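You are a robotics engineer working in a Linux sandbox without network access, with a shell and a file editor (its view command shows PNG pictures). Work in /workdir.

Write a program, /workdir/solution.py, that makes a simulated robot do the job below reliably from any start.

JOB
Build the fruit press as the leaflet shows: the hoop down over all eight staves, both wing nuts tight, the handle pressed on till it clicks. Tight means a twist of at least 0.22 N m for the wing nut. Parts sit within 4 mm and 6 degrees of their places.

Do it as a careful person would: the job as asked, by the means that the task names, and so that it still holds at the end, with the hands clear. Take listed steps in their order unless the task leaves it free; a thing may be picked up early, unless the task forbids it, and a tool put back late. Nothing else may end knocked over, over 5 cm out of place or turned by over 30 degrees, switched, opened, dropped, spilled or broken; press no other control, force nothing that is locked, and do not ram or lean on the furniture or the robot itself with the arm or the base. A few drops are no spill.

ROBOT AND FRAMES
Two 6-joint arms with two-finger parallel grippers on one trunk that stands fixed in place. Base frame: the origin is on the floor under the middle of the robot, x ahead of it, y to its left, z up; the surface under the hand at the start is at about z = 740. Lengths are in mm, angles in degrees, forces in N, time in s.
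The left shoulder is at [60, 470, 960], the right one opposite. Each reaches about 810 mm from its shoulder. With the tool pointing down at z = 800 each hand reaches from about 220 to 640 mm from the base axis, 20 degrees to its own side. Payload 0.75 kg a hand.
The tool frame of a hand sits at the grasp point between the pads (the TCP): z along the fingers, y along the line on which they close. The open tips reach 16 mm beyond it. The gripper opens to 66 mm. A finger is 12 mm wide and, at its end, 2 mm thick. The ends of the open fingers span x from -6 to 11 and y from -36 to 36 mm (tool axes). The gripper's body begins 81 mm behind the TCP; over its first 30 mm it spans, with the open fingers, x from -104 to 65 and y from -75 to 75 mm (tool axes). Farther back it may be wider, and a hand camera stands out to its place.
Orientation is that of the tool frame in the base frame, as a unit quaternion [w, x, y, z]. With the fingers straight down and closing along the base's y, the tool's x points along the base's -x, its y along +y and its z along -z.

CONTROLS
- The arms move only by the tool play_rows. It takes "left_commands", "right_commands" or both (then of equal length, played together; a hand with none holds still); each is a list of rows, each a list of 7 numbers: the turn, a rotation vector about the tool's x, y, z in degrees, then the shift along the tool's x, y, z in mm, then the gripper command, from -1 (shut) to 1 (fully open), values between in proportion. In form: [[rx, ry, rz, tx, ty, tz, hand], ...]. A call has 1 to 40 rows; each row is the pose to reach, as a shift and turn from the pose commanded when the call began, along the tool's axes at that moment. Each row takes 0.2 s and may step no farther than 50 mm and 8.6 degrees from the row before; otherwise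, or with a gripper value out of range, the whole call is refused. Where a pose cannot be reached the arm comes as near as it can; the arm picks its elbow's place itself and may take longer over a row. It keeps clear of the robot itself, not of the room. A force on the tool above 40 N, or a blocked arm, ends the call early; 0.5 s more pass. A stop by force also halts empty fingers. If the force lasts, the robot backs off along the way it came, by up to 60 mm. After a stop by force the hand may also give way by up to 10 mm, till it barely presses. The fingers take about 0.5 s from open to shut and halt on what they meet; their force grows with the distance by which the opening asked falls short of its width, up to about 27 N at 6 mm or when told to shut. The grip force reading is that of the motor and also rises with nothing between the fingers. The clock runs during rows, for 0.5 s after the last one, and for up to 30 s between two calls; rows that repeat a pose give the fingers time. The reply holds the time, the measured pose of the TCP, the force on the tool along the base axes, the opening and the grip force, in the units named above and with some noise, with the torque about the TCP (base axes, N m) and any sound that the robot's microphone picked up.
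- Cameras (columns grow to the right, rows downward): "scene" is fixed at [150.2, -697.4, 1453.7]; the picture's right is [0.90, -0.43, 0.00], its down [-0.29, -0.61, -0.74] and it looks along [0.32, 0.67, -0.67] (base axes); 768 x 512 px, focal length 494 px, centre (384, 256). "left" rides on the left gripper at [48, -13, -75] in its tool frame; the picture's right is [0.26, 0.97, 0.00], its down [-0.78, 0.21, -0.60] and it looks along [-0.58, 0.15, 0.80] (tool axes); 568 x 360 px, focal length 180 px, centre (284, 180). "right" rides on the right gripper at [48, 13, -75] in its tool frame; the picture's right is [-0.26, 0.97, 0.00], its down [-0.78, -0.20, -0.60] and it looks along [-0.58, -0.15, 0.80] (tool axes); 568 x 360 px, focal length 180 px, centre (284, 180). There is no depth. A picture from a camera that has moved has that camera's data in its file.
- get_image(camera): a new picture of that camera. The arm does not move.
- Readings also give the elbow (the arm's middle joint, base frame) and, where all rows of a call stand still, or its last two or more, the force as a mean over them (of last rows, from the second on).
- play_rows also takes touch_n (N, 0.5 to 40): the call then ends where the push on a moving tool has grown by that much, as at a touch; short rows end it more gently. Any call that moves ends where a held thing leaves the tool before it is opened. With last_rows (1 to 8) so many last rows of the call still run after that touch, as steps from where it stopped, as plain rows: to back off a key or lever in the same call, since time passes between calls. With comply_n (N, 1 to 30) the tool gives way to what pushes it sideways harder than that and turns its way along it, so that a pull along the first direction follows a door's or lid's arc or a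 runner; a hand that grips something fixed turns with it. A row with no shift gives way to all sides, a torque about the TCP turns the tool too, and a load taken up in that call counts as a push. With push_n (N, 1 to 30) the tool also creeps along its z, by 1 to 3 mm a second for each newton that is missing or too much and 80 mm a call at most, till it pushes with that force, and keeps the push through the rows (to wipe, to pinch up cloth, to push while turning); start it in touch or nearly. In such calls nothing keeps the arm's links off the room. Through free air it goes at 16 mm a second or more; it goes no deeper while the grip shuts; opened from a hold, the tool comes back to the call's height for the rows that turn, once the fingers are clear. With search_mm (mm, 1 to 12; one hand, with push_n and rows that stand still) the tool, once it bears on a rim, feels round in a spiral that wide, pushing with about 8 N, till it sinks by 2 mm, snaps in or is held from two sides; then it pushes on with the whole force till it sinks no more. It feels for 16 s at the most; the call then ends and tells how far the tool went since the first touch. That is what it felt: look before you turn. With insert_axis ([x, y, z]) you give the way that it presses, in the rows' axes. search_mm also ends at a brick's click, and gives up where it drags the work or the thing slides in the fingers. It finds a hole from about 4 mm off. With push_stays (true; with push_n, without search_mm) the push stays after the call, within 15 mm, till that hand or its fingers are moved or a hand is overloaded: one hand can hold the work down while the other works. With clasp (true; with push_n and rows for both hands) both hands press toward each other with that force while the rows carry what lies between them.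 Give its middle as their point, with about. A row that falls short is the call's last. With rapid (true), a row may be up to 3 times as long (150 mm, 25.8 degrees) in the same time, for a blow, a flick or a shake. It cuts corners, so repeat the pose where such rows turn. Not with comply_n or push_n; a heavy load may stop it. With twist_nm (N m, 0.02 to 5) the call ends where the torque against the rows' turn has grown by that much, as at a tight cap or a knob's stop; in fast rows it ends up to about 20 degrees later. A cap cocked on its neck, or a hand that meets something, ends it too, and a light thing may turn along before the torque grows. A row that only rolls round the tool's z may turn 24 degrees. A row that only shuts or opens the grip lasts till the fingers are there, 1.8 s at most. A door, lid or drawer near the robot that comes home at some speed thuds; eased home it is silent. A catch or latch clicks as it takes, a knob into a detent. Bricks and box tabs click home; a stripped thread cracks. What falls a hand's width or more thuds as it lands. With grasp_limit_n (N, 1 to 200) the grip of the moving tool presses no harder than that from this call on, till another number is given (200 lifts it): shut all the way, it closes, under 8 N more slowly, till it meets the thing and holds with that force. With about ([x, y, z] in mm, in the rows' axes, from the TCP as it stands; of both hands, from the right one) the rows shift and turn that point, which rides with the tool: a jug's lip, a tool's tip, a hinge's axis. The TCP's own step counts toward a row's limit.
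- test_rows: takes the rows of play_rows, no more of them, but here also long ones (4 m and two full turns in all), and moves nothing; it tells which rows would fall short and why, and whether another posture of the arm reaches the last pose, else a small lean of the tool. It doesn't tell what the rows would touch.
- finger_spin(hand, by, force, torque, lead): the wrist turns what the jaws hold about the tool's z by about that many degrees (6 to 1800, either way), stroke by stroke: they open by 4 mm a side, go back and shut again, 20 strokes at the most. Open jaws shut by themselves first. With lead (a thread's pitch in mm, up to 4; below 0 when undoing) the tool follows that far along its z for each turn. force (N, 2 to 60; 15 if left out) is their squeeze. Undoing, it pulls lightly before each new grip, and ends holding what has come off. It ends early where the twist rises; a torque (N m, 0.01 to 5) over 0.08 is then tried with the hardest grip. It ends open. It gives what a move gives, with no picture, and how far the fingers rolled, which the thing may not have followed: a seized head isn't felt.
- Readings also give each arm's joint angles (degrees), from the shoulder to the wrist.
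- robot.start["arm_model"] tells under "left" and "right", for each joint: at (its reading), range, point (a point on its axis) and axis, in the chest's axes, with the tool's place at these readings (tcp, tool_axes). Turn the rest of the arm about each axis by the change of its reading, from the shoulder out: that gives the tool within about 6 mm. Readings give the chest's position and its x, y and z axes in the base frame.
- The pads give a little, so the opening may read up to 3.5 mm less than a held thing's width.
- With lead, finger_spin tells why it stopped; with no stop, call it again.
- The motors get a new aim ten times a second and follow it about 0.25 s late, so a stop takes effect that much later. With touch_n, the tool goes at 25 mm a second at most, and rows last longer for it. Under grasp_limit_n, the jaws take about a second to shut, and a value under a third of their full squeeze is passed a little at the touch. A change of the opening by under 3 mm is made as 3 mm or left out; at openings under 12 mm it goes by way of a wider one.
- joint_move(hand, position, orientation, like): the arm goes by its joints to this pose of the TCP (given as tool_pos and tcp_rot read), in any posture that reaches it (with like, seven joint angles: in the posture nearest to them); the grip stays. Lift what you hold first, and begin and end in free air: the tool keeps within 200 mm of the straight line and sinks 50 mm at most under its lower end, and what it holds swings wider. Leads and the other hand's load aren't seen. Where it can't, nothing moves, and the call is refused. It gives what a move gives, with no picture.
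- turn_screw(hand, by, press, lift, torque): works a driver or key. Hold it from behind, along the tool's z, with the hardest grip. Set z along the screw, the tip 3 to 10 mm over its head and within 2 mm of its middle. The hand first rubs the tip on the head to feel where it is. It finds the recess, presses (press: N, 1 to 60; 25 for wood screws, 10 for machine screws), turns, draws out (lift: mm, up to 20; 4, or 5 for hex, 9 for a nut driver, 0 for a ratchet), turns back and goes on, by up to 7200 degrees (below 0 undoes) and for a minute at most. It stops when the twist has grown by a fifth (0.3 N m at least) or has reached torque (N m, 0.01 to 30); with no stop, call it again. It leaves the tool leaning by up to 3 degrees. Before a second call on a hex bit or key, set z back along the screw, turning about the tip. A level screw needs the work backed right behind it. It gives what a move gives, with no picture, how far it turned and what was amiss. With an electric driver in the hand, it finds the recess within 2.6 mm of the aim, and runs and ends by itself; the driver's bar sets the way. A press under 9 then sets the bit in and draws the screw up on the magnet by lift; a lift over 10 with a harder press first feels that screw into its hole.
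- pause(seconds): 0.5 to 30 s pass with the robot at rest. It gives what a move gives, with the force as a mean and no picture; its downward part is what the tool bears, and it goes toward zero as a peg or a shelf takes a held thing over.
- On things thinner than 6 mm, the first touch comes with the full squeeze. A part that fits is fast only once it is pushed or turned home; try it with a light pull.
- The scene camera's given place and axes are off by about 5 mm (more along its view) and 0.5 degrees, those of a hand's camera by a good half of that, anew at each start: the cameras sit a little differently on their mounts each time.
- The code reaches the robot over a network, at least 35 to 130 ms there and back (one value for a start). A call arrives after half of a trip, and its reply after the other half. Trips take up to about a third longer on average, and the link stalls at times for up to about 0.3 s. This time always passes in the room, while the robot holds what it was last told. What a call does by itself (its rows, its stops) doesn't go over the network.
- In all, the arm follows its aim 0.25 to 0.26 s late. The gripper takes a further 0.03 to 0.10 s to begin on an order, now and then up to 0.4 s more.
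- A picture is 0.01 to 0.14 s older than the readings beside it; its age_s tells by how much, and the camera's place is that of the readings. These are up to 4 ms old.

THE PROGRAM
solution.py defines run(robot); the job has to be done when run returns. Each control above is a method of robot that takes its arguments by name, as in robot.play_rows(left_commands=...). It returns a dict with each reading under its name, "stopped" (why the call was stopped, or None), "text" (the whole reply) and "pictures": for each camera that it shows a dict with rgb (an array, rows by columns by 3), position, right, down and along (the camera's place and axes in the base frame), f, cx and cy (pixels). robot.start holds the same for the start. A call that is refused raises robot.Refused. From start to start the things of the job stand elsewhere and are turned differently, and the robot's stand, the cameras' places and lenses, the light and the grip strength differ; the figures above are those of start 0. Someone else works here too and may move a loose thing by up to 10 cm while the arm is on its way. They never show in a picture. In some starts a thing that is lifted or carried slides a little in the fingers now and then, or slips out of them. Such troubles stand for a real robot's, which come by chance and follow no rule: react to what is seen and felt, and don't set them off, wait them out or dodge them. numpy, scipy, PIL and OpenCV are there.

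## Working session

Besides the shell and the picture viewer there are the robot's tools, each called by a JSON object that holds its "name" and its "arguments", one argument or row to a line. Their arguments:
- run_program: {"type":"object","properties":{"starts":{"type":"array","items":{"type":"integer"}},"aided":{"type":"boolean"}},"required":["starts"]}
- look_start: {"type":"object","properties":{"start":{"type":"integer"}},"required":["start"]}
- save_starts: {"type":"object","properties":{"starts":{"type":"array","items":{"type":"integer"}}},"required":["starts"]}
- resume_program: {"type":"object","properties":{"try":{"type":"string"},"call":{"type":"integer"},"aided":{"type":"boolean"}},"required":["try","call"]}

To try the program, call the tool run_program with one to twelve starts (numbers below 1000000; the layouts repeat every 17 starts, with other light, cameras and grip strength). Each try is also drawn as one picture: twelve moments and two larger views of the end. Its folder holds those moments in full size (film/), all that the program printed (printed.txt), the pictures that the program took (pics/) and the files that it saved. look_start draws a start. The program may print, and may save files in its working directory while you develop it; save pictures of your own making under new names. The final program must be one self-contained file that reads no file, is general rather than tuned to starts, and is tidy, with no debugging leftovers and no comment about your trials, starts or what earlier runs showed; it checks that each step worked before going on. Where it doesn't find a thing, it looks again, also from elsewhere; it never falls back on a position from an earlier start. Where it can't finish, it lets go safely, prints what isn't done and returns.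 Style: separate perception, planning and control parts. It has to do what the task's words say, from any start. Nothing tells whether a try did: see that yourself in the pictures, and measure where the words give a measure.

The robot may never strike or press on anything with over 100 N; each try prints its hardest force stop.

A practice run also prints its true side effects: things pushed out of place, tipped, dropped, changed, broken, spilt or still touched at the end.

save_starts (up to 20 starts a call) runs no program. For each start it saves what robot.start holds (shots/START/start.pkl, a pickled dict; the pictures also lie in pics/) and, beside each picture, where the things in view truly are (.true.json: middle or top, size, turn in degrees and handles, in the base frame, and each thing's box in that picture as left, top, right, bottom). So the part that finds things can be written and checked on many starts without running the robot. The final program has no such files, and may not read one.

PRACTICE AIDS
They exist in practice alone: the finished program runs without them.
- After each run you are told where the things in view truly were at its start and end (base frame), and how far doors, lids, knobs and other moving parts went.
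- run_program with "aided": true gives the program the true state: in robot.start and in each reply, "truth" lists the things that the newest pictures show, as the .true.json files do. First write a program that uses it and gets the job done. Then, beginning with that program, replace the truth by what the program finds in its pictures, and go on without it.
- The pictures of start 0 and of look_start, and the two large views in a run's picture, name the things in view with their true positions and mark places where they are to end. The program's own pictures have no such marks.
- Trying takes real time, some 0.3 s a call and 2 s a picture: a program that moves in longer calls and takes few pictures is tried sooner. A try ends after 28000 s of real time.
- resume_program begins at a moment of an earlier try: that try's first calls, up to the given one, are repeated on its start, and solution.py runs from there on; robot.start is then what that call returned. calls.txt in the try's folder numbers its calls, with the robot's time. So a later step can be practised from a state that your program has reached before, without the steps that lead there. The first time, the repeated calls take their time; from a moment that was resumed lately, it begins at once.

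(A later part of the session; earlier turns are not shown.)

```bash
cd /workdir; cat src/a_geometry.py src/b_shapes.py src/c_parts.py
```

```text
"""Builds the fruit press: strainer, eight staves, hoop, head, wing nuts, handle.

Lengths are in mm, angles in degrees, poses are 4 x 4 matrices.  The file has
five parts: geometry, perception, planning, control, and the job's steps.
"""
import contextlib
import copy
import dataclasses
import functools
import itertools
import math

import cv2
import numpy as np
from scipy.optimize import least_squares
from scipy.sparse.csgraph import dijkstra
from scipy.spatial.transform import Rotation

# =============================================================================
# Geometry: poses, the arms, and the shapes of the parts
# =============================================================================

HANDS = ("left", "right")
TABLE_Z = 740.0
UP = np.array([0.0, 0.0, 1.0])
inv = np.linalg.inv
norm = np.linalg.norm


def pose(rotation=np.eye(3), position=(0, 0, 0)):
    matrix = np.eye(4)
    matrix[:3, :3], matrix[:3, 3] = rotation, position
    return matrix


def shift(x=0.0, y=0.0, z=0.0):
    return pose(position=(x, y, z))


def turn(vector):
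    return pose(Rotation.from_rotvec(np.array(vector, float), degrees=True).as_matrix())


def rot_about(axis, angle):
    matrix, a, b = np.eye(4), (axis + 1) % 3, (axis + 2) % 3
    matrix[a, a] = matrix[b, b] = math.cos(math.radians(angle))
    matrix[b, a] = math.sin(math.radians(angle))
    matrix[a, b] = -matrix[b, a]
    return matrix


rot_x, rot_y, rot_z = (functools.partial(rot_about, axis) for axis in range(3))


def turns(count):
    return [rot_z(360 * k / count) for k in range(count)]


def turn_of(matrix):
    return Rotation.from_matrix(matrix[:3, :3]).as_rotvec(degrees=True)


def apply(matrix, points):
    return np.asarray(points, float) @ matrix[:3, :3].T + matrix[:3, 3]


def unit(vector):
    return vector / np.maximum(norm(vector, axis=-1, keepdims=True), 1e-9)


def heading(vector):
    return math.degrees(math.atan2(vector[1], vector[0]))


def wrap(angle, period=360.0):
    return (angle + period / 2) % period - period / 2


def angle_between(a, b):
    return np.degrees(np.arccos(np.clip(unit(a) @ unit(b), -1, 1)))


def swing(source, target):
    """The least turn that takes one direction to another."""
    return turn(unit(np.cross(source, target)) * angle_between(source, target))


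def on_table(x, y, yaw=0.0):
    return shift(x, y, TABLE_Z) @ rot_z(yaw)


def twist(matrix):
    """A small pose change as six numbers: shift, then turn."""
    return np.r_[matrix[:3, 3], turn_of(matrix)]


def untwist(vector):
    return pose(turn(vector[3:])[:3, :3], vector[:3])


def between(first, second, share):
    return first @ untwist(share * twist(inv(first) @ second))


SHOULDER = {"left": np.array([60.0, 470.0, 960.0]), "right": np.array([60.0, -470.0, 960.0])}
SENSE = {"left": -1, "right": 1}
UPPER_ARM, FOREARM, WRIST, CRANK = 305.85, 300.0, 199.8, 11.227
JOINT_RANGE = np.array([[-60, 100], [-70, 70], [20, 158], [-120, 120], [13, 123], [-170, 170.0]])
FULL_REACH = 598.0
POINTING_DOWN = pose(np.diag([-1.0, 1.0, -1.0]))


def other(hand):
    return HANDS[hand == "left"]


def elbow_of(hand, joints):
    return shift(*SHOULDER[hand]) @ rot_z(SENSE[hand] * joints[0]) @ rot_y(joints[1] + CRANK) @ shift(z=UPPER_ARM)


def forward(hand, joints):
    sense = SENSE[hand]
    wrist = elbow_of(hand, joints) @ rot_y(joints[2] - CRANK) @ shift(z=FOREARM) @ rot_z(sense * joints[3])
    return wrist @ rot_y(joints[4]) @ rot_z(sense * joints[5]) @ shift(z=WRIST)


def jacobian(hand, joints, point):
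    """The shift of a point of the tool (m) and the turn (rad) for each radian of each joint, in the base frame."""
    tool = forward(hand, joints)
    moved = [forward(hand, joints + step) for step in 0.01 * np.eye(6)]
    return np.array([[*(apply(new, point) - apply(tool, point)) / 1000, *np.radians(turn_of(new @ inv(tool)))]
                     for new in moved]).T / np.radians(0.01)


def stretch(hand, tool):
    """The distance from the shoulder to the wrist."""
    return norm(tool[:3, 3] - WRIST * tool[:3, 2] - SHOULDER[hand])


def inverse(hand, tool):
    """The joint angles for a tool pose with the elbow up; beyond reach, those of the straight arm."""
    sense = SENSE[hand]
    wrist = tool[:3, 3] - WRIST * tool[:3, 2] - SHOULDER[hand]
    bend = np.arccos(np.clip((wrist @ wrist - UPPER_ARM ** 2 - FOREARM ** 2) / (2 * UPPER_ARM * FOREARM), -1, 1))
    lean = np.degrees(np.arctan2(norm(wrist[:2]), wrist[2])
                      - np.arctan2(FOREARM * np.sin(bend), UPPER_ARM + FOREARM * np.cos(bend)))
    local = (rot_z(heading(wrist)) @ rot_y(lean + np.degrees(bend))).T @ tool
    return np.array([sense * heading(wrist), lean - CRANK, np.degrees(bend) + CRANK, sense * heading(local[:2, 2]),
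                     np.degrees(np.arccos(np.clip(local[2, 2], -1, 1))), sense * heading(local[2, :2] * (-1, 1))])


def allowed(joints):
    return bool((joints > JOINT_RANGE[:, 0]).all() and (joints < JOINT_RANGE[:, 1]).all())


def reachable(hand, tool):
    return stretch(hand, tool) <= FULL_REACH and allowed(inverse(hand, tool))


def outward(hand, point, lean=0.0, roll=0.0):
    """The tool at a point, pointing down but leaning away from its shoulder, then rolled."""
    away = heading(np.asarray(point, float) - SHOULDER[hand])
    return shift(*point) @ rot_z(away) @ rot_y(-lean) @ POINTING_DOWN @ rot_z(roll)


def loft(*rings):
    """A closed body through polygons that run counter-clockwise, seen from the last."""
    count = len(rings[0])
    faces = [list(range(count))[::-1], [count * (len(rings) - 1) + i for i in range(count)]]
    for level in range(len(rings) - 1):
        faces += band(level * count, (level + 1) * count, count)
    return np.vstack(rings).astype(float), faces


def band(first, second, count):
    return [[first + i, first + (i + 1) % count, second + (i + 1) % count, second + i] for i in range(count)]


def circle(radius, z, count, phase=0.0):
    angles = np.radians(phase + 360.0 * np.arange(count) / count)
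    return np.c_[radius * np.cos(angles), radius * np.sin(angles), np.full(count, z)]


def lathe(profile, count=24, phase=0.0):
    """A turned body; the profile lists (radius, z) from its underside round to its top."""
    return loft(*[circle(radius, z, count, phase) for radius, z in profile])


def ring(profile, count=48):
    vertices = np.vstack([circle(radius, z, count) for radius, z in profile])
    levels = len(profile)
    return vertices, [f for k in range(levels) for f in band(k * count, (k + 1) % levels * count, count)]


def prism(outline, low, high):
    return loft([(x, y, low) for x, y in outline], [(x, y, high) for x, y in outline])


def box(x0, x1, y0, y1, z0, z1):
    return prism([(x0, y0), (x1, y0), (x1, y1), (x0, y1)], z0, z1)


def placed(matrix, body):
    return apply(matrix, body[0]), body[1]


class Shape:
    """A part's surface as coloured bodies, with points strung along its edges."""

    def __init__(self, bodies, spacing=2.5):
        self.vertices = np.vstack([body[0] for _, body in bodies])
        self.colours = sorted({colour for colour, _ in bodies})
        self.hulls, triangles, sides, start = [], [], {}, 0
        for colour, (vertices, faces) in bodies:
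            self.hulls.append(slice(start, start + len(vertices)))
            for face in faces:
                corners = vertices[face]
                normal = unit(np.cross(corners, np.roll(corners, -1, 0)).sum(0))
                face = [start + i for i in face]
                tint = self.colours.index(colour)
                triangles += [(face[0], face[k], face[k + 1], tint) for k in range(1, len(face) - 1)]
                for a, b in zip(face, face[1:] + face[:1]):
                    sides.setdefault((min(a, b), max(a, b), tint), []).append(normal)
            start += len(vertices)
        self.triangles, self.triangle_tint = np.array(triangles)[:, :3], np.array(triangles)[:, 3]
        ends = np.array(list(sides))
        normals = np.array([pair[:2] for pair in sides.values()])
        spans = self.vertices[ends[:, 1]] - self.vertices[ends[:, 0]]
        counts = np.round(norm(spans, axis=1) / spacing + 0.2).astype(int)
        edge = np.repeat(np.arange(len(ends)), counts)
        self.share = np.concatenate([(np.arange(n) + 0.5) / max(n, 1) for n in counts])
        self.ends = ends[edge, :2]
        self.points = self.vertices[ends[edge, 0]] + spans[edge] * self.share[:, None]
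        self.steps = spans[edge] / counts[edge, None]
        self.normals, self.tint = normals[edge], ends[edge, 2]
        self.sharp = (self.normals[:, 0] * self.normals[:, 1]).sum(1) < np.cos(np.radians(35))
        self.centre = (self.vertices.min(0) + self.vertices.max(0)) / 2
        self.radius = norm(self.vertices - self.centre, axis=1).max()


    def cloud(self):
        """Points all over the surface, about 4 mm apart."""
        corners = self.vertices[self.triangles]
        areas = norm(np.cross(corners[:, 1] - corners[:, 0], corners[:, 2] - corners[:, 0]), axis=1) / 2
        corners = np.repeat(corners, np.round(areas / 8).astype(int), axis=0)
        shares = np.random.default_rng(0).dirichlet((1, 1, 1), len(corners))
        points = np.vstack([self.vertices, self.points, np.einsum("nk,nkj->nj", shares, corners)])
        return points[np.unique(np.floor(points / 4), axis=0, return_index=True)[1]]

    def boxes(self):
        return [box(*np.c_[self.vertices[hull].min(0), self.vertices[hull].max(0)].ravel()) for hull in self.hulls]


class Solid:
    """Six-sided convex blocks, each with a margin round it, for measuring clearances."""

    def __init__(self, blocks):
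        self.corners = np.vstack([vertices for (vertices, _), _ in blocks])
        self.margins = np.repeat([margin for _, margin in blocks], 8)
        planes = []
        for (vertices, faces), margin in blocks:
            for face in faces:
                normal = unit(np.cross(vertices[face], np.roll(vertices[face], -1, 0)).sum(0))
                planes.append([*normal, -(vertices @ normal).max() - margin])
        self.planes = np.array(planes, np.float32)

    def clearance(self, place, cloud, limit):
        corners = apply(place, self.corners)
        result = min(limit, (corners[:, 2] - self.margins).min() - TABLE_Z + 4)
        border = limit + self.margins.max()
        near = cloud[((cloud > corners.min(0) - border) & (cloud < corners.max(0) + border)).all(1)]
        if len(near):
            heights = self.planes[:, :3] @ apply(inv(place), near).T.astype(np.float32) + self.planes[:, 3:]
            result = min(result, heights.reshape(-1, 6, len(near)).max(1).min())
        return float(result)

def finger_shape(side):
    tip = [(-1.9, 0, 16.2), (8.1, 0, 16.7), (8.1, 1.6, 16.7), (-1.9, 1.6, 16.2)]
    root = [(-26.6, 6.8, -55), (22.3, 7.3, -55), (22.3, 34.2, -55), (-25, 24, -55)]
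    bodies = [loft(root, tip), box(-17.8, 21.5, 7.1, 27, -85, -55),
              placed(shift(17.8, 0, -49) @ rot_x(-90), lathe([(9.4, 7.7), (9.4, 26.5)], 16))]
    if side < 0:
        bodies = [(vertices * (1, -1, 1), [face[::-1] for face in faces]) for vertices, faces in bodies]
    return bodies


FINGERS = {side: Shape([("black", body) for body in finger_shape(side)]) for side in (1, -1)}


def fingers_at(tool, gap):
    return [(FINGERS[side], tool @ shift(y=side * gap / 2)) for side in (1, -1)]


def jaws_shape(gap):
    return Shape([("black", placed(shift(y=side * gap / 2), body))
                  for side in (1, -1) for body in finger_shape(side)], 1.5)


def gripper_blocks(hand, gap):
    camera_y = 13 * SENSE[hand]
    housing = [box(-27, 32, -72, 72, -101, -76), box(38, 65, camera_y - 13, camera_y + 13, -92, -68),
               box(-104, -20, -22, 22, -137, -97), box(-27, 27, -27, 27, -170, -101), box(-33, 33, -35, 35, -230, -170)]
    blocks = [(block, 5.0) for block in housing]
    for side in (1, -1):
        knuckle = box(8, 27, *sorted((7 * side, 27 * side)), -59, -40)
        for block in (*finger_shape(side)[:2], knuckle):
            blocks.append((placed(shift(y=side * gap / 2), block), 0.0))
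    return blocks


@functools.lru_cache(maxsize=None)
def gripper_solid(hand, gap):
    return Solid(gripper_blocks(hand, gap))


FOREARM_SOLID = Solid([(box(-28, 28, -30, 30, 0, FOREARM), 5.0)])
FINGERTIP = np.array([3.0, 0.0, 16.0])

POST_X, POST_TOP, SHOULDER_Z, RIM_RADIUS, RIM_TOP = 100.8, 211.0, 185.8, 82.4, 61.6
FLOOR_Z, WALL_TOP, POCKET_RADIUS, HOOP_Z = 49.8, 65.8, 55.2, 134.8


def foot_shape():
    """The foot; its spout is drawn on both sides, so that it does not matter which way round it stands."""
    def octagon(profile):
        return placed(rot_z(22.5), ring([(r / np.cos(np.pi / 8), z) for r, z in profile], 8))

    def wedge(inner, outer, half, z):
        return [(inner, -0.3, z), (outer, -half, z), (outer, half, z), (inner, 0.3, z)]

    def pad(inner, outer, half, z):
        return [(inner, -half, z), (outer, -half, z), (outer, half, z), (inner, half, z)]

    def spout(y, half, low, high):
        return [(-half, y, low), (half, y, low), (half, y, high), (-half, y, high)]

    red = [lathe([(75.9, 36.1), (85.4, 49.2), (85.4, RIM_TOP), (79.3, RIM_TOP), (79.3, FLOOR_Z)], 48),
           octagon([(49.9, FLOOR_Z), (49.9, 62.4), (48.2, WALL_TOP), (46.3, WALL_TOP), (46.3, FLOOR_Z)]),
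           octagon([(64.6, FLOOR_Z), (64.6, WALL_TOP), (62.8, WALL_TOP), (60.5, 62.1), (60.5, FLOOR_Z)])]
    red += [placed(same, loft(spout(-81.4, 16, 42, 59.4), spout(-112.6, 7.1, 42.5, 47))) for same in turns(2)]
    red += [placed(rot_z(22.5 + 45 * k), loft(wedge(48.3, 63.1, 6.7, 61.8), wedge(51.4, 63.6, 5.4, WALL_TOP)))
            for k in range(8)]
    red += [placed(rot_z(45 + 90 * k), loft(pad(89.4, 107.2, 9.3, 3), pad(54.5, 75.8, 12.2, 38))) for k in range(4)]
    red += [placed(rot_z(a), box(82.4, 114, -12.9, 12.9, 41.5, 59.1)) for a in (0, 180)]
    pads = [placed(rot_z(45 + 90 * k) @ shift(98.5), lathe([(14.1, 0), (14.1, 3)], 16)) for k in range(4)]
    post = lathe([(7, 59.1), (7, SHOULDER_Z), (4, SHOULDER_Z), (4, POST_TOP - 1), (3, POST_TOP)], 16)
    return Shape([("red", body) for body in red] + [("black", body) for body in pads]
                 + [("steel", placed(shift(x), post)) for x in (POST_X, -POST_X)])


def rack_shape():
    walls = [box(x - 21.9, x + 21.9, y + side * 10 - 3.3, y + side * 10 + 3.3, 11.5, 26)
             for x, y in RACK_SLOTS for side in (1, -1)]
    return Shape([("wood", body) for body in [box(-64.7, 64.7, -94.7, 94.7, 0, 11.5), *walls]])


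def stave_shape():
    def section(inset, z):
        return [(x * (17.1 - inset), y * (5.1 - inset), z) for x, y in ((-1, -1), (1, -1), (1, 1), (-1, 1))]

    return Shape([("wood", loft(section(1.2, 0), section(0, 4), section(0, 96), section(1.2, 100)))], 2.0)


def head_shape():
    spindle = lathe([(7.4, 10), (7.4, PEG_ROOT), (4.9, PEG_ROOT), (4.9, 117.4), (3.5, PEG_TOP)], 16)
    holes = [("hole", placed(shift(x), lathe([(4.6, BAR_TOP - 0.1), (4.6, BAR_TOP + 0.1)], 12)))
             for x in (POST_X, -POST_X)]
    return Shape([("wood", lathe([(46.2, 0), (46.2, 10)], 40)), ("red", box(-116, 116, -14, 14, BAR_LOW, BAR_TOP)),
                  ("red", lathe([(15.9, BAR_TOP), (14, 75)])), ("steel", spindle), *holes])


def nut_shape(colour="brass"):
    wing = prism([(8.7, 0.1), (13.7, 3.7), (21, 12.3), (19.9, 22), (13.2, 21.9), (5.2, 12)], -1.8, 1.8)
    return Shape([(colour, ring([(4.2, 0), (9.1, 0), (9.1, 12.2), (4.2, 12.2)], 16))]
                 + [(colour, placed(rot_z(a) @ rot_x(90), wing)) for a in (0, 180)], 1.5)


def handle_shape():
    def section(radius, y):
        return [(x + radius * math.cos(angle), y, 10 + z + radius * math.sin(angle))
                for k, (x, z) in enumerate([(4, 3), (-4, 3), (-4, -3), (4, -3)])
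                for angle in np.radians(90 * k + np.arange(0, 91, 30))]

    end = [(0.1, 55), (1.5, 54.6), (2.6, 53.5), (3, 52)]
    bar = loft(*[section(radius, y) for radius, y in end], *[section(radius, -y) for radius, y in end[::-1]])
    return Shape([("black", lathe([(12.9, 0), (12.9, 19.5), (6.5, 23)], 20)), ("black", bar)], 2.0)


RACK_SLOTS = [(x, y) for x in (-35, 35) for y in (-75, -25, 25, 75)]
BAR_LOW, BAR_TOP, PEG_ROOT, PEG_TOP = 49.5, 62.5, 105.3, 121.0
FOOT, RACK, HEAD, NUT, HANDLE = foot_shape(), rack_shape(), head_shape(), nut_shape(), handle_shape()
STAVE = stave_shape()
HOOP = Shape([("black", ring([(66, 0), (69.5, 0), (69.5, 18), (51.3, 18), (51.3, 15)]))])
DISC = Shape([("steel", lathe([(40, 0), (44.5, 4), (44.5, 6)], 40)), ("steel", lathe([(8, 6), (8, 25), (7, 26)], 16))])

UPRIGHT, NUT_ROLL = np.eye(4), 15.0


def resting(shape, turned):
    """The pose of a shape that is turned so and lies on the origin."""
    return shift(*-apply(turned, shape.centre)[:2], -apply(turned, shape.vertices)[:, 2].min()) @ turned


@dataclasses.dataclass(eq=False)
class Grasp:
    """A way to hold a part: the tool's pose in the part's frame.

    A lean above 0 puts the camera underneath.  With a tilt the part is left on its edge, to drop flat by itself.
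    A rough grasp only serves to move the part: it may turn any way as the fingers shut.
    """

    name: str
    tool: np.ndarray
    width: float
    lean: float
    cost: float
    tilt: np.ndarray = None
    rough: bool = False


def pinch(name, centre, yaw, width, depth, leans, cost=0.0, best=5.0, frame=UPRIGHT):
    """The grasps that close on the same spots; the tips reach so deep past the centre."""
    frame = frame @ shift(*centre) @ rot_z(yaw) @ POINTING_DOWN
    return [Grasp(name, frame @ rot_y(-lean) @ shift(z=depth) @ shift(*-FINGERTIP), width, lean,
                  cost + (0 if best is None else ((lean - best) / 25) ** 2)) for lean in leans]


def stave_grasps():
    """By its upper end; the steep leans serve for one that lies."""
    def by_end(name, yaw, width, depth, leans, cost=0.0, best=5.0):
        return pinch(name, (0, 0, 91), yaw, width, depth, leans, cost, best)

    steep = (-60, -50, 50, 60)
    return (by_end("faces", 0, 10, 10, range(-15, 26, 5)) + by_end("faces", 0, 10, 10, (30, 35, 40), 3)
            + by_end("edges", 90, 34, 10, range(-15, 41, 5))
            + by_end("faces", 0, 10, 6, steep, 15, None) + by_end("edges", 90, 34, 2, steep, 15, None))


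def nut_grasps():
    """By the tips of its wings, also when it has rolled onto one of them; or across its body."""
    def by_tips(name, height, yaw, lean, cost):
        return pinch(name, (0, 0, height), yaw, 41, 5 + 2 * max(0, 1 - abs(abs(lean) - 90) / 25), [lean], cost, None)[0]

    grasps = [by_tips("tips", 14.5, 90, lean, 0) for lean in range(-140, 141, 5)]
    grasps += [by_tips("rolled", 16, 90 + way * NUT_ROLL / 2, side * lean, 1 + abs(lean - 90) / 20)
               for way in (1, -1) for side in (1, -1) for lean in range(45, 136, 10)]
    for grasp in [copy.copy(grasp) for grasp in grasps if 45 <= abs(grasp.lean) <= 75]:
        axis = grasp.tool[:3, 1] * np.sign(grasp.lean)
        edge = shift(*np.cross(axis, UP) * 9)
        grasp.tilt, grasp.cost = edge @ turn(22 * axis) @ inv(edge), grasp.cost + 2
        grasps.append(grasp)
    lying = inv(resting(NUT, rot_x(90)))
    return grasps + [grasp for flip in (0, 180)
                     for grasp in pinch("body", (0, 4, 9), flip, 15, 5, range(-20, 31, 10), 8, None, lying)]


@dataclasses.dataclass(eq=False)
class Kind:
    """A kind of part: shape, colour, the turns that leave it the same, how it can be held and how it can rest."""

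    name: str
    shape: Shape
    colour: str
    symmetry: list
    grasps: list = ()
    lying: list = ()            # the turns from upright in which it may also rest
    confusion: float = 120.0    # its outline from above may look alike when it is turned by this much
    lips: list = ((0, 0, 0),)   # the points that have to meet their places as it is fitted
    play: tuple = (3.5, 4.0)    # how far it may be tilted and turned in its place
    faint: float = 0.45         # the least support of a fit that counts as a sighting
    fitted: Shape = None        # its shape off the table, where it may mirror other colours

    def __post_init__(self):
        self.rests = [UPRIGHT, *(resting(self.shape, way) for way in self.lying)]
        self.fitted = self.fitted or self.shape


KINDS = {kind.name: kind for kind in [
    Kind("foot", FOOT, "red", turns(2), confusion=20.0),
    Kind("rack", RACK, "wood", turns(2)),
    Kind("disc", DISC, "speckled", turns(24), pinch("knob", (0, 0, 18), 0, 16, 8, range(-10, 51, 10)),
         play=(4.5, 180)),
    Kind("stave", STAVE, "wood", turns(2) + [shift(z=100) @ rot_x(180) @ same for same in turns(2)], stave_grasps(),
         [rot_x(90), rot_y(90)]),
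    Kind("hoop", HOOP, "black", turns(24),
         [grasp for yaw in (90, -90) for grasp in pinch("wall", (60.4, 0, 14), yaw, 18, 4.5, range(-10, 41, 10))],
         play=(3.5, 180)),
    Kind("head", HEAD, "red", turns(2),
         [grasp for yaw in range(0, 180, 15) for grasp in pinch(
             "along" if abs(yaw - 90) < 20 else "across", (0, 0, 90), yaw, 15, 9, range(-10, 51, 10), best=15)],
         lips=[(POST_X, 0, BAR_LOW), (-POST_X, 0, BAR_LOW)]),
    Kind("nut", NUT, "brass", turns(2), nut_grasps(),
         [rot_x(90), rot_x(90) @ rot_z(NUT_ROLL), rot_x(90) @ rot_z(-NUT_ROLL), rot_x(126)],
         play=(7, 180), faint=0.38, fitted=nut_shape("any")),
    Kind("handle", HANDLE, "black", turns(2), pinch("hub", (0, 0, 13), 90, 26, 7, range(-40, 51, 10))
         + [grasp for yaw in (68, 112) for grasp in pinch("hub", (0, 0, 15), yaw, 26, 5, range(-40, 51, 10), 2)],
         play=(10, 3.5), faint=0.4),
]}


class Thing:
    """A part as last seen.

    rest is its pose over the spot of the table that it stands on, and doubt how far off it may be.
    seat is the thing that it sits on, and entry how far it has to rise to come free of that.
    berths are those between which it was last carried.
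    """

    def __init__(self, kind, place, rest=UPRIGHT, doubt=8.0):
        self.kind, self.name, self.colour = kind, kind.name, kind.colour
        self.place, self.rest, self.doubt = place, rest, doubt
        self.seat, self.entry, self.berths, self.lost, self.fast = None, 0.0, [], False, False

    @property
    def shape(self):
        return self.kind.fitted if self.seat else self.kind.shape

    @property
    def centre(self):
        return apply(self.place, self.shape.centre)

    def put(self, place, seat, entry):
        """Notes that it was left in this pose."""
        self.place, self.seat, self.entry, self.doubt = place, seat, entry, 1.5
        place = seat.levelled() @ inv(seat.place) @ place if seat else place
        self.rest = shift(*-place[:2, 3], -TABLE_Z) @ place

    def levelled(self):
        """The nearest pose in which it rests as it should."""
        turned = self.place @ inv(self.rest)
        level = on_table(0, 0, heading((turned[0, 0] + turned[1, 1], turned[1, 0] - turned[0, 1]))) @ self.rest
        return shift(*(self.centre - apply(level, self.shape.centre))[:2]) @ level

    def hunches(self):
        """Twins of it where it was last seen, and in the berths between which it was carried."""
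        yield copy.copy(self)
        for berth in self.berths:
            twin = copy.copy(self)
            twin.put(berth.place, berth.base, berth.entry)
            yield twin

    def tumbled(self):
        """Twins of it in the other ways in which it may have come to rest on the same spot."""
        for rest in () if self.seat else self.kind.rests:
            rest = max((rest @ same for same in self.kind.symmetry), key=lambda rest: rest[2, :3] @ self.rest[2, :3])
            if 10 < angle_between(rest[2, :3], self.rest[2, :3]) < 50:
                twin = Thing(self.kind, self.place, rest, max(self.doubt, 3.0))
                twin.place = twin.levelled()
                yield twin
```

```bash
cd /workdir; cat src/d_view.py src/e_track.py src/e_where.py
```

```text
# =============================================================================
# Perception: pictures, and the fitting of shapes to them
# =============================================================================

def ramp(value, low, high):
    return np.clip((value - low) / (high - low), 0, 1)


def camera_of(picture):
    axes = np.c_[picture["right"], picture["down"], picture["along"]]
    return pose(Rotation.from_matrix(axes).as_matrix(), picture["position"])


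def sample(image, pixels):
    pixels = pixels.astype(np.float32)
    return cv2.remap(image, pixels[..., 0], pixels[..., 1], cv2.INTER_LINEAR, borderMode=cv2.BORDER_REPLICATE)


class View:
    """One picture with its camera, its gradients and a map of each colour."""

    def __init__(self, picture, camera=None, tool=None, gap=None):
        self.camera = camera_of(picture) if camera is None else camera
        self.tool, self.gap = tool, gap
        self.f = picture["f"]
        self.middle = np.array([picture["cx"], picture["cy"]]) - 0.5
        self.rgb = np.asarray(picture["rgb"], np.float32)
        self.size = self.rgb.shape[:2]
        smooth = cv2.GaussianBlur(self.rgb, (0, 0), 0.6)
        level = 45 + 0.5 * cv2.GaussianBlur(self.rgb.max(2), (0, 0), 2.0)[..., None]
        self.slopes = [cv2.Scharr(smooth, -1, dx, 1 - dx, scale=1 / 32) / level for dx in (1, 0)]
        self.hidden = np.zeros(self.size, np.uint8)
        if tool is not None:
            self.hide(fingers_at(tool, gap), 3)
        self.cues = self._colour_maps(smooth)

    def _colour_maps(self, smooth):
        rows, columns = np.mgrid[0:self.size[0]:4, 0:self.size[1]:4]
        spots = self.on_plane(np.stack([columns, rows], -1), TABLE_Z)
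        colours = smooth[rows, columns]
        plain = (self.hidden[rows, columns] == 0) & (np.ptp(colours, axis=-1) < 0.4 * colours.max(-1))
        table = plain & (np.abs(spots[..., 0] - 460) < 200) & (np.abs(spots[..., 1]) < 560)
        chosen = colours[table if table.sum() > 200 else self.hidden[rows, columns] == 0]
        chosen = chosen[chosen.sum(1) >= np.percentile(chosen.sum(1), 35)]
        self.balanced = smooth / np.maximum(np.median(chosen, axis=0), 1)
        r, g, b = cv2.split(self.balanced.astype(np.float32))
        redness, yellowness = (r - g) / (r + g + 0.08), (g - b) / (g + b + 0.08)
        pits = 1 - g / (cv2.morphologyEx(g, cv2.MORPH_CLOSE, np.ones((7, 7), np.uint8)) + 1e-3)
        yellow = ramp(yellowness, 0.09, 0.16) * ramp(redness, 0.30, 0.22) * ramp(r, 0.15, 0.25)
        return {"red": ramp(redness, 0.16, 0.28),
                "wood": yellow * ramp(redness, 0.01, 0.05),
                "brass": yellow * ramp(yellowness, 0.16, 0.30),
                "black": ramp(np.maximum(r, g), 0.62, 0.38) * ramp(redness, 0.3, 0.2),
                "speckled": ramp(cv2.blur(np.minimum(pits, 0.12), (5, 5)), 0.01, 0.06)}

    def project(self, points):
        local = apply(inv(self.camera), points)
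        return self.middle + self.f * local[..., :2] / np.maximum(local[..., 2:], 1.0)

    def rays(self, pixels):
        local = (np.asarray(pixels, float) - self.middle) / self.f
        return np.concatenate([local, np.ones_like(local[..., :1])], -1) @ self.camera[:3, :3].T

    def on_plane(self, pixels, z):
        rays = self.rays(pixels)
        return self.camera[:3, 3] + rays * (z - self.camera[2, 3]) / np.minimum(rays[..., 2:], -1e-3)

    def shows(self, pixels, margin=2):
        x, y = np.round(pixels).astype(int).T
        inside = (x >= margin) & (y >= margin) & (x < self.size[1] - margin) & (y < self.size[0] - margin)
        inside[inside] = self.hidden[y[inside], x[inside]] == 0
        return inside

    def mask(self, shape, place, colour=None):
        """The pixels that a shape, or its bodies of one colour, would cover."""
        local = apply(inv(self.camera) @ place, shape.vertices)
        pixels = np.clip(self.project(apply(place, shape.vertices)), -2e4, 2e4)
        corners = local[shape.triangles]
        facing = (np.cross(corners[:, 1] - corners[:, 0], corners[:, 2] - corners[:, 0]) * corners[:, 0]).sum(1) < 0
        facing &= corners[..., 2].min(1) > 2
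        if colour in shape.colours:
            facing &= shape.triangle_tint == shape.colours.index(colour)
        image = np.zeros(self.size, np.uint8)
        for triangle in np.round(pixels[shape.triangles[facing]] * 16).astype(np.int32):
            cv2.fillConvexPoly(image, triangle, 1, shift=4)
        return image

    def covered(self, things, margin):
        masks = [self.mask(shape, place) for shape, place in things] + [np.zeros(self.size, np.uint8)]
        return cv2.dilate(np.bitwise_or.reduce(masks), np.ones((2 * margin + 1,) * 2, np.uint8))

    def hide(self, things, margin):
        """Leaves what lies behind these things out of all later fits."""
        self.hidden |= self.covered(things, margin)


def blocked(points, corners):
    """Which points lie behind any of the triangles; all in the camera's frame."""
    normals = np.cross(corners[:, 1] - corners[:, 0], corners[:, 2] - corners[:, 0])
    offsets = (normals * corners[:, 0]).sum(1)
    corners, normals, offsets = corners[offsets < 0], normals[offsets < 0], offsets[offsets < 0]
    rays = unit(points).astype(np.float32)
    within = np.ones((len(points), len(corners)), bool)
    for k in range(3):
        within &= rays @ np.cross(corners[:, k], corners[:, (k + 1) % 3]).astype(np.float32).T < 0
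    ray, face = np.nonzero(within)
    reach = offsets[face] / np.minimum((rays[ray] * normals[face]).sum(1), -1e-9)
    result = np.zeros(len(points), bool)
    result[ray[reach < norm(points[ray], axis=1) - 0.8]] = True
    return result


class Outline:
    """The edge points of a shape that a view should show, and the edges found near them."""

    def __init__(self, view, shape, place, reach, others=()):
        self.view = view
        local = inv(view.camera) @ place
        points = apply(local, shape.points)
        facing = np.einsum("nkj,nj->nk", shape.normals @ local[:3, :3].T, unit(points))
        limb = (facing[:, 0] < 0) != (facing[:, 1] < 0)
        pixels = view.project(apply(place, shape.points))
        index = np.flatnonzero((limb | shape.sharp & (facing.min(1) < 0)) & (points[:, 2] > 15) & view.shows(pixels))
        corners = np.vstack([apply(inv(view.camera) @ at, body.vertices)[body.triangles]
                             for body, at in [(shape, place), *others]])
        self.index = index = index[~blocked(points[index], corners)]
        self.points, self.pixels = shape.points[index], pixels[index]
        self.count = len(index)
        if not self.count:
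            return
        steps = view.project(apply(place, self.points + 0.1 * shape.steps[index])) - self.pixels
        self.weight = np.minimum(norm(steps, axis=1) * 10 / 3.0, 1.0)
        self.across = unit(steps[:, ::-1] * (1, -1))
        offsets = np.arange(-reach - 2, reach + 3)
        line = self.pixels[:, None] + offsets[:, None] * self.across[:, None]
        self._find_edges(line, offsets)
        self._weigh_by_colour(line, shape, place, others)

    def _find_edges(self, line, offsets):
        slope_x, slope_y = (sample(slope, line) for slope in self.view.slopes)
        nx, ny = self.across[:, 0, None, None], self.across[:, 1, None, None]
        strength = norm(slope_x * nx + slope_y * ny, axis=2)
        straight = strength - 0.7 * norm(slope_y * nx - slope_x * ny, axis=2)
        before, here, after = strength[:, 1:-3], strength[:, 2:-2], strength[:, 3:-1]
        peak = (here > before) & (here >= after) & (sample(self.view.hidden, line[:, 2:-2]) == 0)
        self.offsets = offsets[2:-2] + 0.5 * (after - before) / np.maximum(2 * here - before - after, 1e-6) * peak
        self.merit = peak * (0.7 * ramp(straight[:, 2:-2], 0.012, 0.05) + 0.3 * ramp(straight[:, 2:-2], 0.05, 0.2))

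    def _weigh_by_colour(self, line, shape, place, others):
        """An edge counts for less where the colours beside it are not the expected ones."""
        self.border = np.zeros(self.count, bool)
        for tint, colour in enumerate(shape.colours):
            mine = shape.tint[self.index] == tint
            if colour not in self.view.cues or not mine.any():
                continue
            mask = self.view.mask(shape, place, colour)
            for body, at in others:
                if colour in body.colours:
                    mask |= self.view.mask(body, at, colour)
            cue = sample(self.view.cues[colour], line[mine])
            sides = [sample(mask, (self.pixels[mine] + s * self.across[mine])[:, None]) for s in (-2.0, 2.0)]
            for covered, seen in zip(sides, (cue[:, :-4], cue[:, 4:])):
                self.merit[mine] *= np.where(covered > 0, 0.15 + 0.85 * seen, 1 - 0.7 * seen)
            self.border[mine] = (sides[0] != sides[1])[:, 0]

    def moved(self, place):
        return ((self.view.project(apply(place, self.points)) - self.pixels) * self.across).sum(1)

    def match(self, place, blur):
        """Each point's distance to the edges near it, and how much that counts."""
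        gaps = self.offsets - self.moved(place)[:, None]
        shares = self.merit * np.exp(-0.5 * (gaps / blur) ** 2)
        total = shares.sum(1)
        return (shares * gaps).sum(1) / (total + 1e-9), total / (total + 0.15) * self.weight

    def jacobian(self, place):
        local = inv(self.view.camera) @ place
        points = apply(local, self.points)
        depth = np.maximum(points[:, 2:], 1.0)
        pull = np.c_[self.across, -(self.across * points[:, :2]).sum(1, keepdims=True) / depth] * self.view.f / depth
        pull = pull @ local[:3, :3]
        return np.c_[pull, np.radians(np.cross(self.points, pull))]


def spread(place, shifts, turns, frame=None):
    """The covariance of a pose's twist, from errors along and about the axes of a frame."""
    frame = pose(position=place[:3, 3]) if frame is None else frame
    local = inv(place) @ frame
    lever = np.radians(np.cross(local[:3, :3].T, -local[:3, 3]).T)
    mapping = np.block([[local[:3, :3], lever], [np.zeros((3, 3)), local[:3, :3]]])
    mapping = mapping * np.r_[np.broadcast_to(shifts, 3), np.broadcast_to(turns, 3)]
    return mapping @ mapping.T + 1e-6 * np.eye(6)


class Fit:
    """A shape's pose as fitted to the edges in one or more views, held by a prior.

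    seen is how much of its outline should show, and support the share of that which does;
    it counts for less where the edges that run in some one direction are missing.
    """

    def __init__(self, views, shape, prior, covariance, others=(), start=None, blurs=(3.0, 1.6, 0.8)):
        self.place = prior if start is None else start
        self.support, self.seen = 0.0, 0.0
        stiffness = inv(covariance)
        for blur in blurs:
            outlines = [Outline(view, shape, self.place, int(2.5 * blur) + 1, others) for view in views]
            self.outlines = outlines = [outline for outline in outlines if outline.count > 3]
            if not outlines:
                return
            for share in (1.0, 1.0, 0.9, 0.8, 0.7, 0.7):
                normal, pull = stiffness.copy(), -stiffness @ twist(inv(prior) @ self.place)
                for outline in outlines:
                    gaps, weights = outline.match(self.place, blur * share)
                    weights = weights / max(blur, 1.0) ** 2 * np.where(outline.border, 1.0, min(1.0, 1 / blur))
                    jacobian = outline.jacobian(self.place)
                    normal += jacobian.T @ (jacobian * weights[:, None])
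                    pull += jacobian.T @ (gaps * weights)
                self.place = self.place @ untwist(np.linalg.solve(normal, pull))
        self.seen = sum(outline.weight.sum() for outline in outlines)
        matched = np.concatenate([outline.match(self.place, 0.7)[1] for outline in outlines])
        across = np.vstack([outline.across for outline in outlines])
        found, wanted = (across.T @ (across * weights[:, None])
                         for weights in (matched, np.concatenate([outline.weight for outline in outlines])))
        weakest = np.linalg.eigvals(inv(wanted + 2 * np.eye(2)) @ found).real.min()
        self.support = min(matched.sum() / self.seen, 1.5 * weakest)

    def shows(self, least):
        return self.seen > 25 and self.support > least


def slide_match(view, shape, place, reach, colour):
    """Slides a shape's patch of one colour over the picture; gives the best pose and its score."""
    mask = view.mask(shape, place, colour)
    if mask.sum() < 12:
        return place, -1.0
    width = int(np.clip(0.2 * np.sqrt(mask.sum()), 2, 7))
    template = mask * 2.0 - cv2.dilate(mask, np.ones((2 * width + 1,) * 2, np.uint8))
    x, y, w, h = cv2.boundingRect((template != 0).astype(np.uint8))
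    evidence = np.pad((2 * view.cues[colour] - 1) * (view.hidden == 0), reach).astype(np.float32)
    patch = template[y:y + h, x:x + w].astype(np.float32)
    scores = cv2.matchTemplate(evidence[y:y + h + 2 * reach, x:x + w + 2 * reach], patch, cv2.TM_CCORR)
    steps = np.arange(-reach, reach + 1) / reach
    scores = scores / np.abs(patch).sum() - 0.03 * (steps[:, None] ** 2 + steps ** 2)
    row, column = np.unravel_index(scores.argmax(), scores.shape)
    pixel = np.array([columns.mean(), rows.mean()])
    old, new = unit(view.rays(np.array([pixel, pixel + (column - reach, row - reach)])))
    distance = norm(apply(place, shape.centre) - view.camera[:3, 3])
    return shift(*(new - old) * distance) @ place, scores.max()



def nearby(thing, things):
    return [(item.shape, item.place) for item in things if item is not thing and norm(item.centre - thing.centre) < 260]


def best_fit(view, shape, prior, covariance, others, starts, blurs, enough):
    """Fits from one start after another, till a fit is good enough."""
    best = None
    for start in starts:
        fit = Fit([view], shape, prior, covariance, others, start, blurs)
        if best is None or fit.support > best.support:
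            best = fit
        if best.support > enough:
            break
    return best


def scattered(place, covariance, count):
    steps = np.random.default_rng(0).multivariate_normal(np.zeros(6), covariance, count)
    return [place] + [place @ untwist(step) for step in steps]


def track(view, thing, others, shifts=1.5, turns=0.4):
    """Fits a thing near where it is taken to be; the hand's own pose may be off by so much."""
    prior = thing.levelled()
    centre = shift(*thing.centre)
    covariance = (spread(prior, shifts, turns, view.tool)
                  + spread(prior, (thing.doubt, thing.doubt, 0), (0, 0, 60 * thing.doubt / thing.shape.radius), centre))
    distance = norm(thing.centre - view.camera[:3, 3])
    reach = view.f * norm([thing.doubt / distance, shifts / distance, math.radians(turns)])
    starts = scattered(thing.place, covariance, 4)
    if reach > 4 and thing.colour in view.cues:
        starts.insert(0, slide_match(view, thing.shape, thing.place, int(3 * reach), thing.colour)[0])
    blurs = [blur for blur in (7.0, 4.5) if blur < 1.3 * reach] + [2.8, 1.6, 0.9]
    return best_fit(view, thing.shape, prior, covariance, others, starts, blurs, 0.62)


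def track_resting(view, thing, others, **doubts):
    """The fit and the rest of a thing that may have rolled over; a wrong rest also shows as a wrong height."""
    def merit(pair):
        fit, twin = pair
        height = (apply(fit.place, twin.shape.centre) - apply(twin.levelled(), twin.shape.centre))[2]
        return fit.support - 0.004 * height ** 2 + 0.05 * (twin is thing)

    fit, twin = max([(track(view, twin, others, **doubts), twin) for twin in (thing, *thing.tumbled())], key=merit)
    return fit, twin.rest


def track_held(view, thing, held, others, slacks):
    """Fits a thing in the fingers near a pose in the tool's frame; each slack lets it have slid farther."""
    prior, best = view.tool @ held, None
    for slack in slacks:
        covariance = slack ** 2 * spread(prior, (3.0, 0.6, 3.0), (1.5, 4.0, 2.5), view.tool @ shift(3, 0, 8))
        blurs = [blur for blur in (7.0, 4.5, 2.8) if blur < 5 * slack] + [1.6, 0.9]
        starts = scattered(prior, covariance, int(5 * slack))
        fit = best_fit(view, thing.kind.fitted, prior, covariance, others, starts, blurs, 0.7)
        if best is None or fit.shows(max(0.45, best.support + 0.12)):
            best = fit
        if best.shows(0.6):
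            break
    return best


def track_spun(view, nut):
    """Fits a nut on its post, whichever way it has been turned."""
    covariance = spread(nut.place, (nut.doubt, nut.doubt, max(nut.doubt, 1)), (1, 1, 200), shift(*nut.centre))
    starts = [nut.place @ rot_z(angle) for angle in range(0, 180, 12)]
    return best_fit(view, nut.shape, nut.place, covariance, (), starts, (4.5, 2.8, 1.6, 0.9)[nut.doubt < 1.5:], 0.75)


def sits_alike(thing, place):
    """Whether a seen pose is the thing's noted one, within what a picture can tell."""
    miss, change = apply(place, thing.shape.centre) - thing.centre, turn_of(inv(thing.place) @ place)
    tilt, yaw = thing.kind.play
    return norm(miss[:2]) < 3.5 and abs(miss[2]) < 4.5 and norm(change[:2]) < tilt and abs(change[2]) < yaw


def clutter(view, patch, tool, points, weights):
    """How much of a patch of a hand's view would be filled by points, 4 mm apart, if the tool were elsewhere."""
    points = apply(view.tool @ inv(tool), points)
    depths = apply(inv(view.camera), points)[:, 2]
    x, y = np.round(view.project(points)).astype(int).T
    inside = (depths > 20) & (x >= 0) & (y >= 0) & (x < view.size[1]) & (y < view.size[0])
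    areas = weights[inside] * (4 * view.f / depths[inside]) ** 2
    return areas @ patch[y[inside], x[inside]] / (2 * patch.sum())


MAP_STEP = 2.0
MAP = np.stack(np.meshgrid(np.arange(140, 820, MAP_STEP), np.arange(-760, 760, MAP_STEP), indexing="ij"), -1)


def overview(views, colour, height, known):
    """How much the views agree on a colour at each spot of a level slice; known things are left out."""
    spots = np.concatenate([MAP, np.full((*MAP.shape[:2], 1), TABLE_Z + height)], -1).astype(np.float32)
    total, weights = 0.0, 0.0
    for view in views:
        local = apply(inv(view.camera), spots)
        pixels = view.middle + view.f * local[..., :2] / np.maximum(local[..., 2:], 1.0)
        open_part = np.pad(1 - (view.hidden | view.covered(known, 3))[1:-1, 1:-1], 1)
        weight = sample(open_part, pixels) * (local[..., 2] > 20) * (view.f ** 2 / (local ** 2).sum(-1)) ** 1.5
        total, weights = total + weight * (2 * sample(view.cues[colour], pixels) - 1), weights + weight
    return (total / (weights + 0.004)).astype(np.float32)


def table_front(views):
    """How far ahead of the robot the table begins."""
    beyond = np.maximum.reduce([overview(views, colour, 0, ()) for colour in ("red", "wood", "black")])
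    profile = np.median(beyond[:100, np.abs(MAP[0, :, 1]) < 350], axis=1)
    return MAP[np.argmax(profile[:-6] - profile[6:]) + 3, 0, 0]


def outline_from_above(kind, place):
    """A template of a part's patch of colour as seen from above, with a border, and the patch's height."""
    shape, half = kind.shape, int(kind.shape.radius / MAP_STEP) + 8
    mine = shape.triangles[[kind.colour not in shape.colours or shape.colours[tint] == kind.colour
                            for tint in shape.triangle_tint]]
    corners = apply(place, shape.vertices)[mine] - (*apply(place, shape.centre)[:2], 0)
    mask = np.zeros((2 * half + 1,) * 2, np.uint8)
    for triangle in np.round((corners[..., 1::-1] / MAP_STEP + half) * 16).astype(np.int32):
        cv2.fillConvexPoly(mask, triangle, 1, shift=4)
    border = cv2.dilate(mask, np.ones((13, 13), np.uint8)) - cv2.dilate(mask, np.ones((3, 3), np.uint8))
    areas = np.abs(np.cross(corners[:, 1] - corners[:, 0], corners[:, 2] - corners[:, 0])[:, 2])
    return (mask / mask.sum() - border / border.sum()).astype(np.float32) / 2, np.average(corners[..., 2].mean(1), weights=areas)


def guesses(kind, rest, views, known, count):
    """The likeliest spots for a part that rests so, each with a score and its likeliest poses."""
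    repeats = sum((rest @ same @ inv(rest))[2, 2] > 0.99 for same in kind.symmetry)
    yaws = np.arange(0, 360 / repeats, 15 if kind.shape.radius < 40 else 7.5)
    templates = [outline_from_above(kind, rot_z(yaw) @ rest) for yaw in yaws]
    evidence = overview(views, kind.colour, templates[0][1], known)
    scores = np.array([cv2.filter2D(evidence, -1, template) for template, _ in templates])
    best = scores.max(0)
    for _ in range(count):
        cell = np.unravel_index(best.argmax(), best.shape)
        spot, by_yaw = MAP[cell], scores[(slice(None), *cell)]
        places = [on_table(*spot, yaw) @ shift(*-apply(rest, kind.shape.centre)[:2]) @ rest
                  for yaw in yaws[np.argsort(-by_yaw)]]
        yield float(best[cell]), places
        best[norm(MAP - spot, axis=-1) < kind.shape.radius] = -1
        if best.max() < by_yaw.max() - 0.2:
            return


def clearest(views, thing, things, count):
    """The views that show most of a thing."""
    def pixels(view):
        distance = norm(thing.centre - view.camera[:3, 3])
        before = [(item.shape, item.place) for item in things
                  if item is not thing and norm(item.centre - view.camera[:3, 3]) < distance]
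        mask = view.mask(thing.shape, thing.place)
        return np.count_nonzero(mask > (view.hidden | view.covered(before, 0))) if mask.any() else 0

    areas = np.array([pixels(view) for view in views])
    return [views[k] for k in np.argsort(-areas)[:count] if areas[k] > max(40, 0.25 * areas.max())]


def confirm(thing, views, things, **doubts):
    """Fits a guessed thing to the views that show it best, and tells how well its edges agree with them."""
    fits = [track(view, thing, nearby(thing, things), **doubts) for view in clearest(views, thing, things, 3)]
    if not any(fit.seen for fit in fits):
        return 0.0
    thing.place = max(fits, key=lambda fit: fit.support ** 3 * fit.seen).place
    thing.place = thing.levelled()
    return np.average([fit.support for fit in fits], weights=[fit.seen for fit in fits])


def candidates(kind, views, things, **doubts):
    """Where a part of this kind may be, apart from the known things, each with its merit."""
    known = [(thing.shape, thing.place) for thing in things]
    for rest in kind.rests:
        for score, places in guesses(kind, rest, views, known, 3):
            tried = []
            for place in places:
                if score > 0.25 and all(norm(turn_of(inv(place) @ earlier)) > kind.confusion for earlier in tried):
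                    tried += [place @ same for same in kind.symmetry]
                    thing = Thing(kind, place, rest, 4.0)
                    yield score, confirm(thing, views, things, **doubts), thing


def find(kind, views, things, **doubts):
    """The likeliest part of this kind that is not among the known things; None if the views show none."""
    found = [(score + support, thing) for score, support, thing in candidates(kind, views, things, **doubts)
             if support > 0.4 and score + support > 0.85]
    return max(found, key=lambda pair: pair[0])[1] if found else None


def fit_errors(views, sightings, foot):
    """The errors of both arms' readings and the foot's pose, from the foot's poses in the tools' frames."""
    doubts = np.tile([0.7, 0.7, 0.7, 2.5, 2.0, 2.5, 4, 4, 4, 1.5, 1.5, 1.5], 2)

    def residuals(x):
        errors = dict(zip(HANDS, x[:24].reshape(2, 12)))
        misses = [twist(inv(true_tool(view.hand, view.joints, errors[view.hand])) @ on_table(*x[24:]) @ inv(seen))
                  for view, seen in zip(views, sightings)]
        return np.r_[(np.array(misses) / (1, 1, 1, 0.2, 0.2, 0.2)).ravel(), x[:24] / doubts]

    x = least_squares(residuals, np.r_[np.zeros(24), planar(foot)], loss="soft_l1", f_scale=2.0).x
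    return dict(zip(HANDS, x[:24].reshape(2, 12))), on_table(*x[24:])


def calibrate(views, foot):
    """Finds the errors of the arms' readings from their views of the foot, and corrects the views; or gives None."""
    for doubt, shifts, turns in ((6.0, 5.0, 3.0), (2.0, 2.5, 1.0), (1.0, 1.5, 0.5)):
        foot.doubt = doubt
        fits = {view: track(view, foot, (), shifts, turns) for view in views}
        good = [view for view in views if fits[view].support > 0.5 and fits[view].seen > 150]
        if not good:
            return None
        errors, foot.place = fit_errors(good, [inv(view.tool) @ fits[view].place for view in good], foot.place)
        for view in views:
            tool = true_tool(view.hand, view.joints, errors[view.hand])
            view.camera, view.tool = tool @ inv(view.tool) @ view.camera, tool
    return errors if all(sum(view.hand == hand for view in good) >= 3 for hand in HANDS) else None
```

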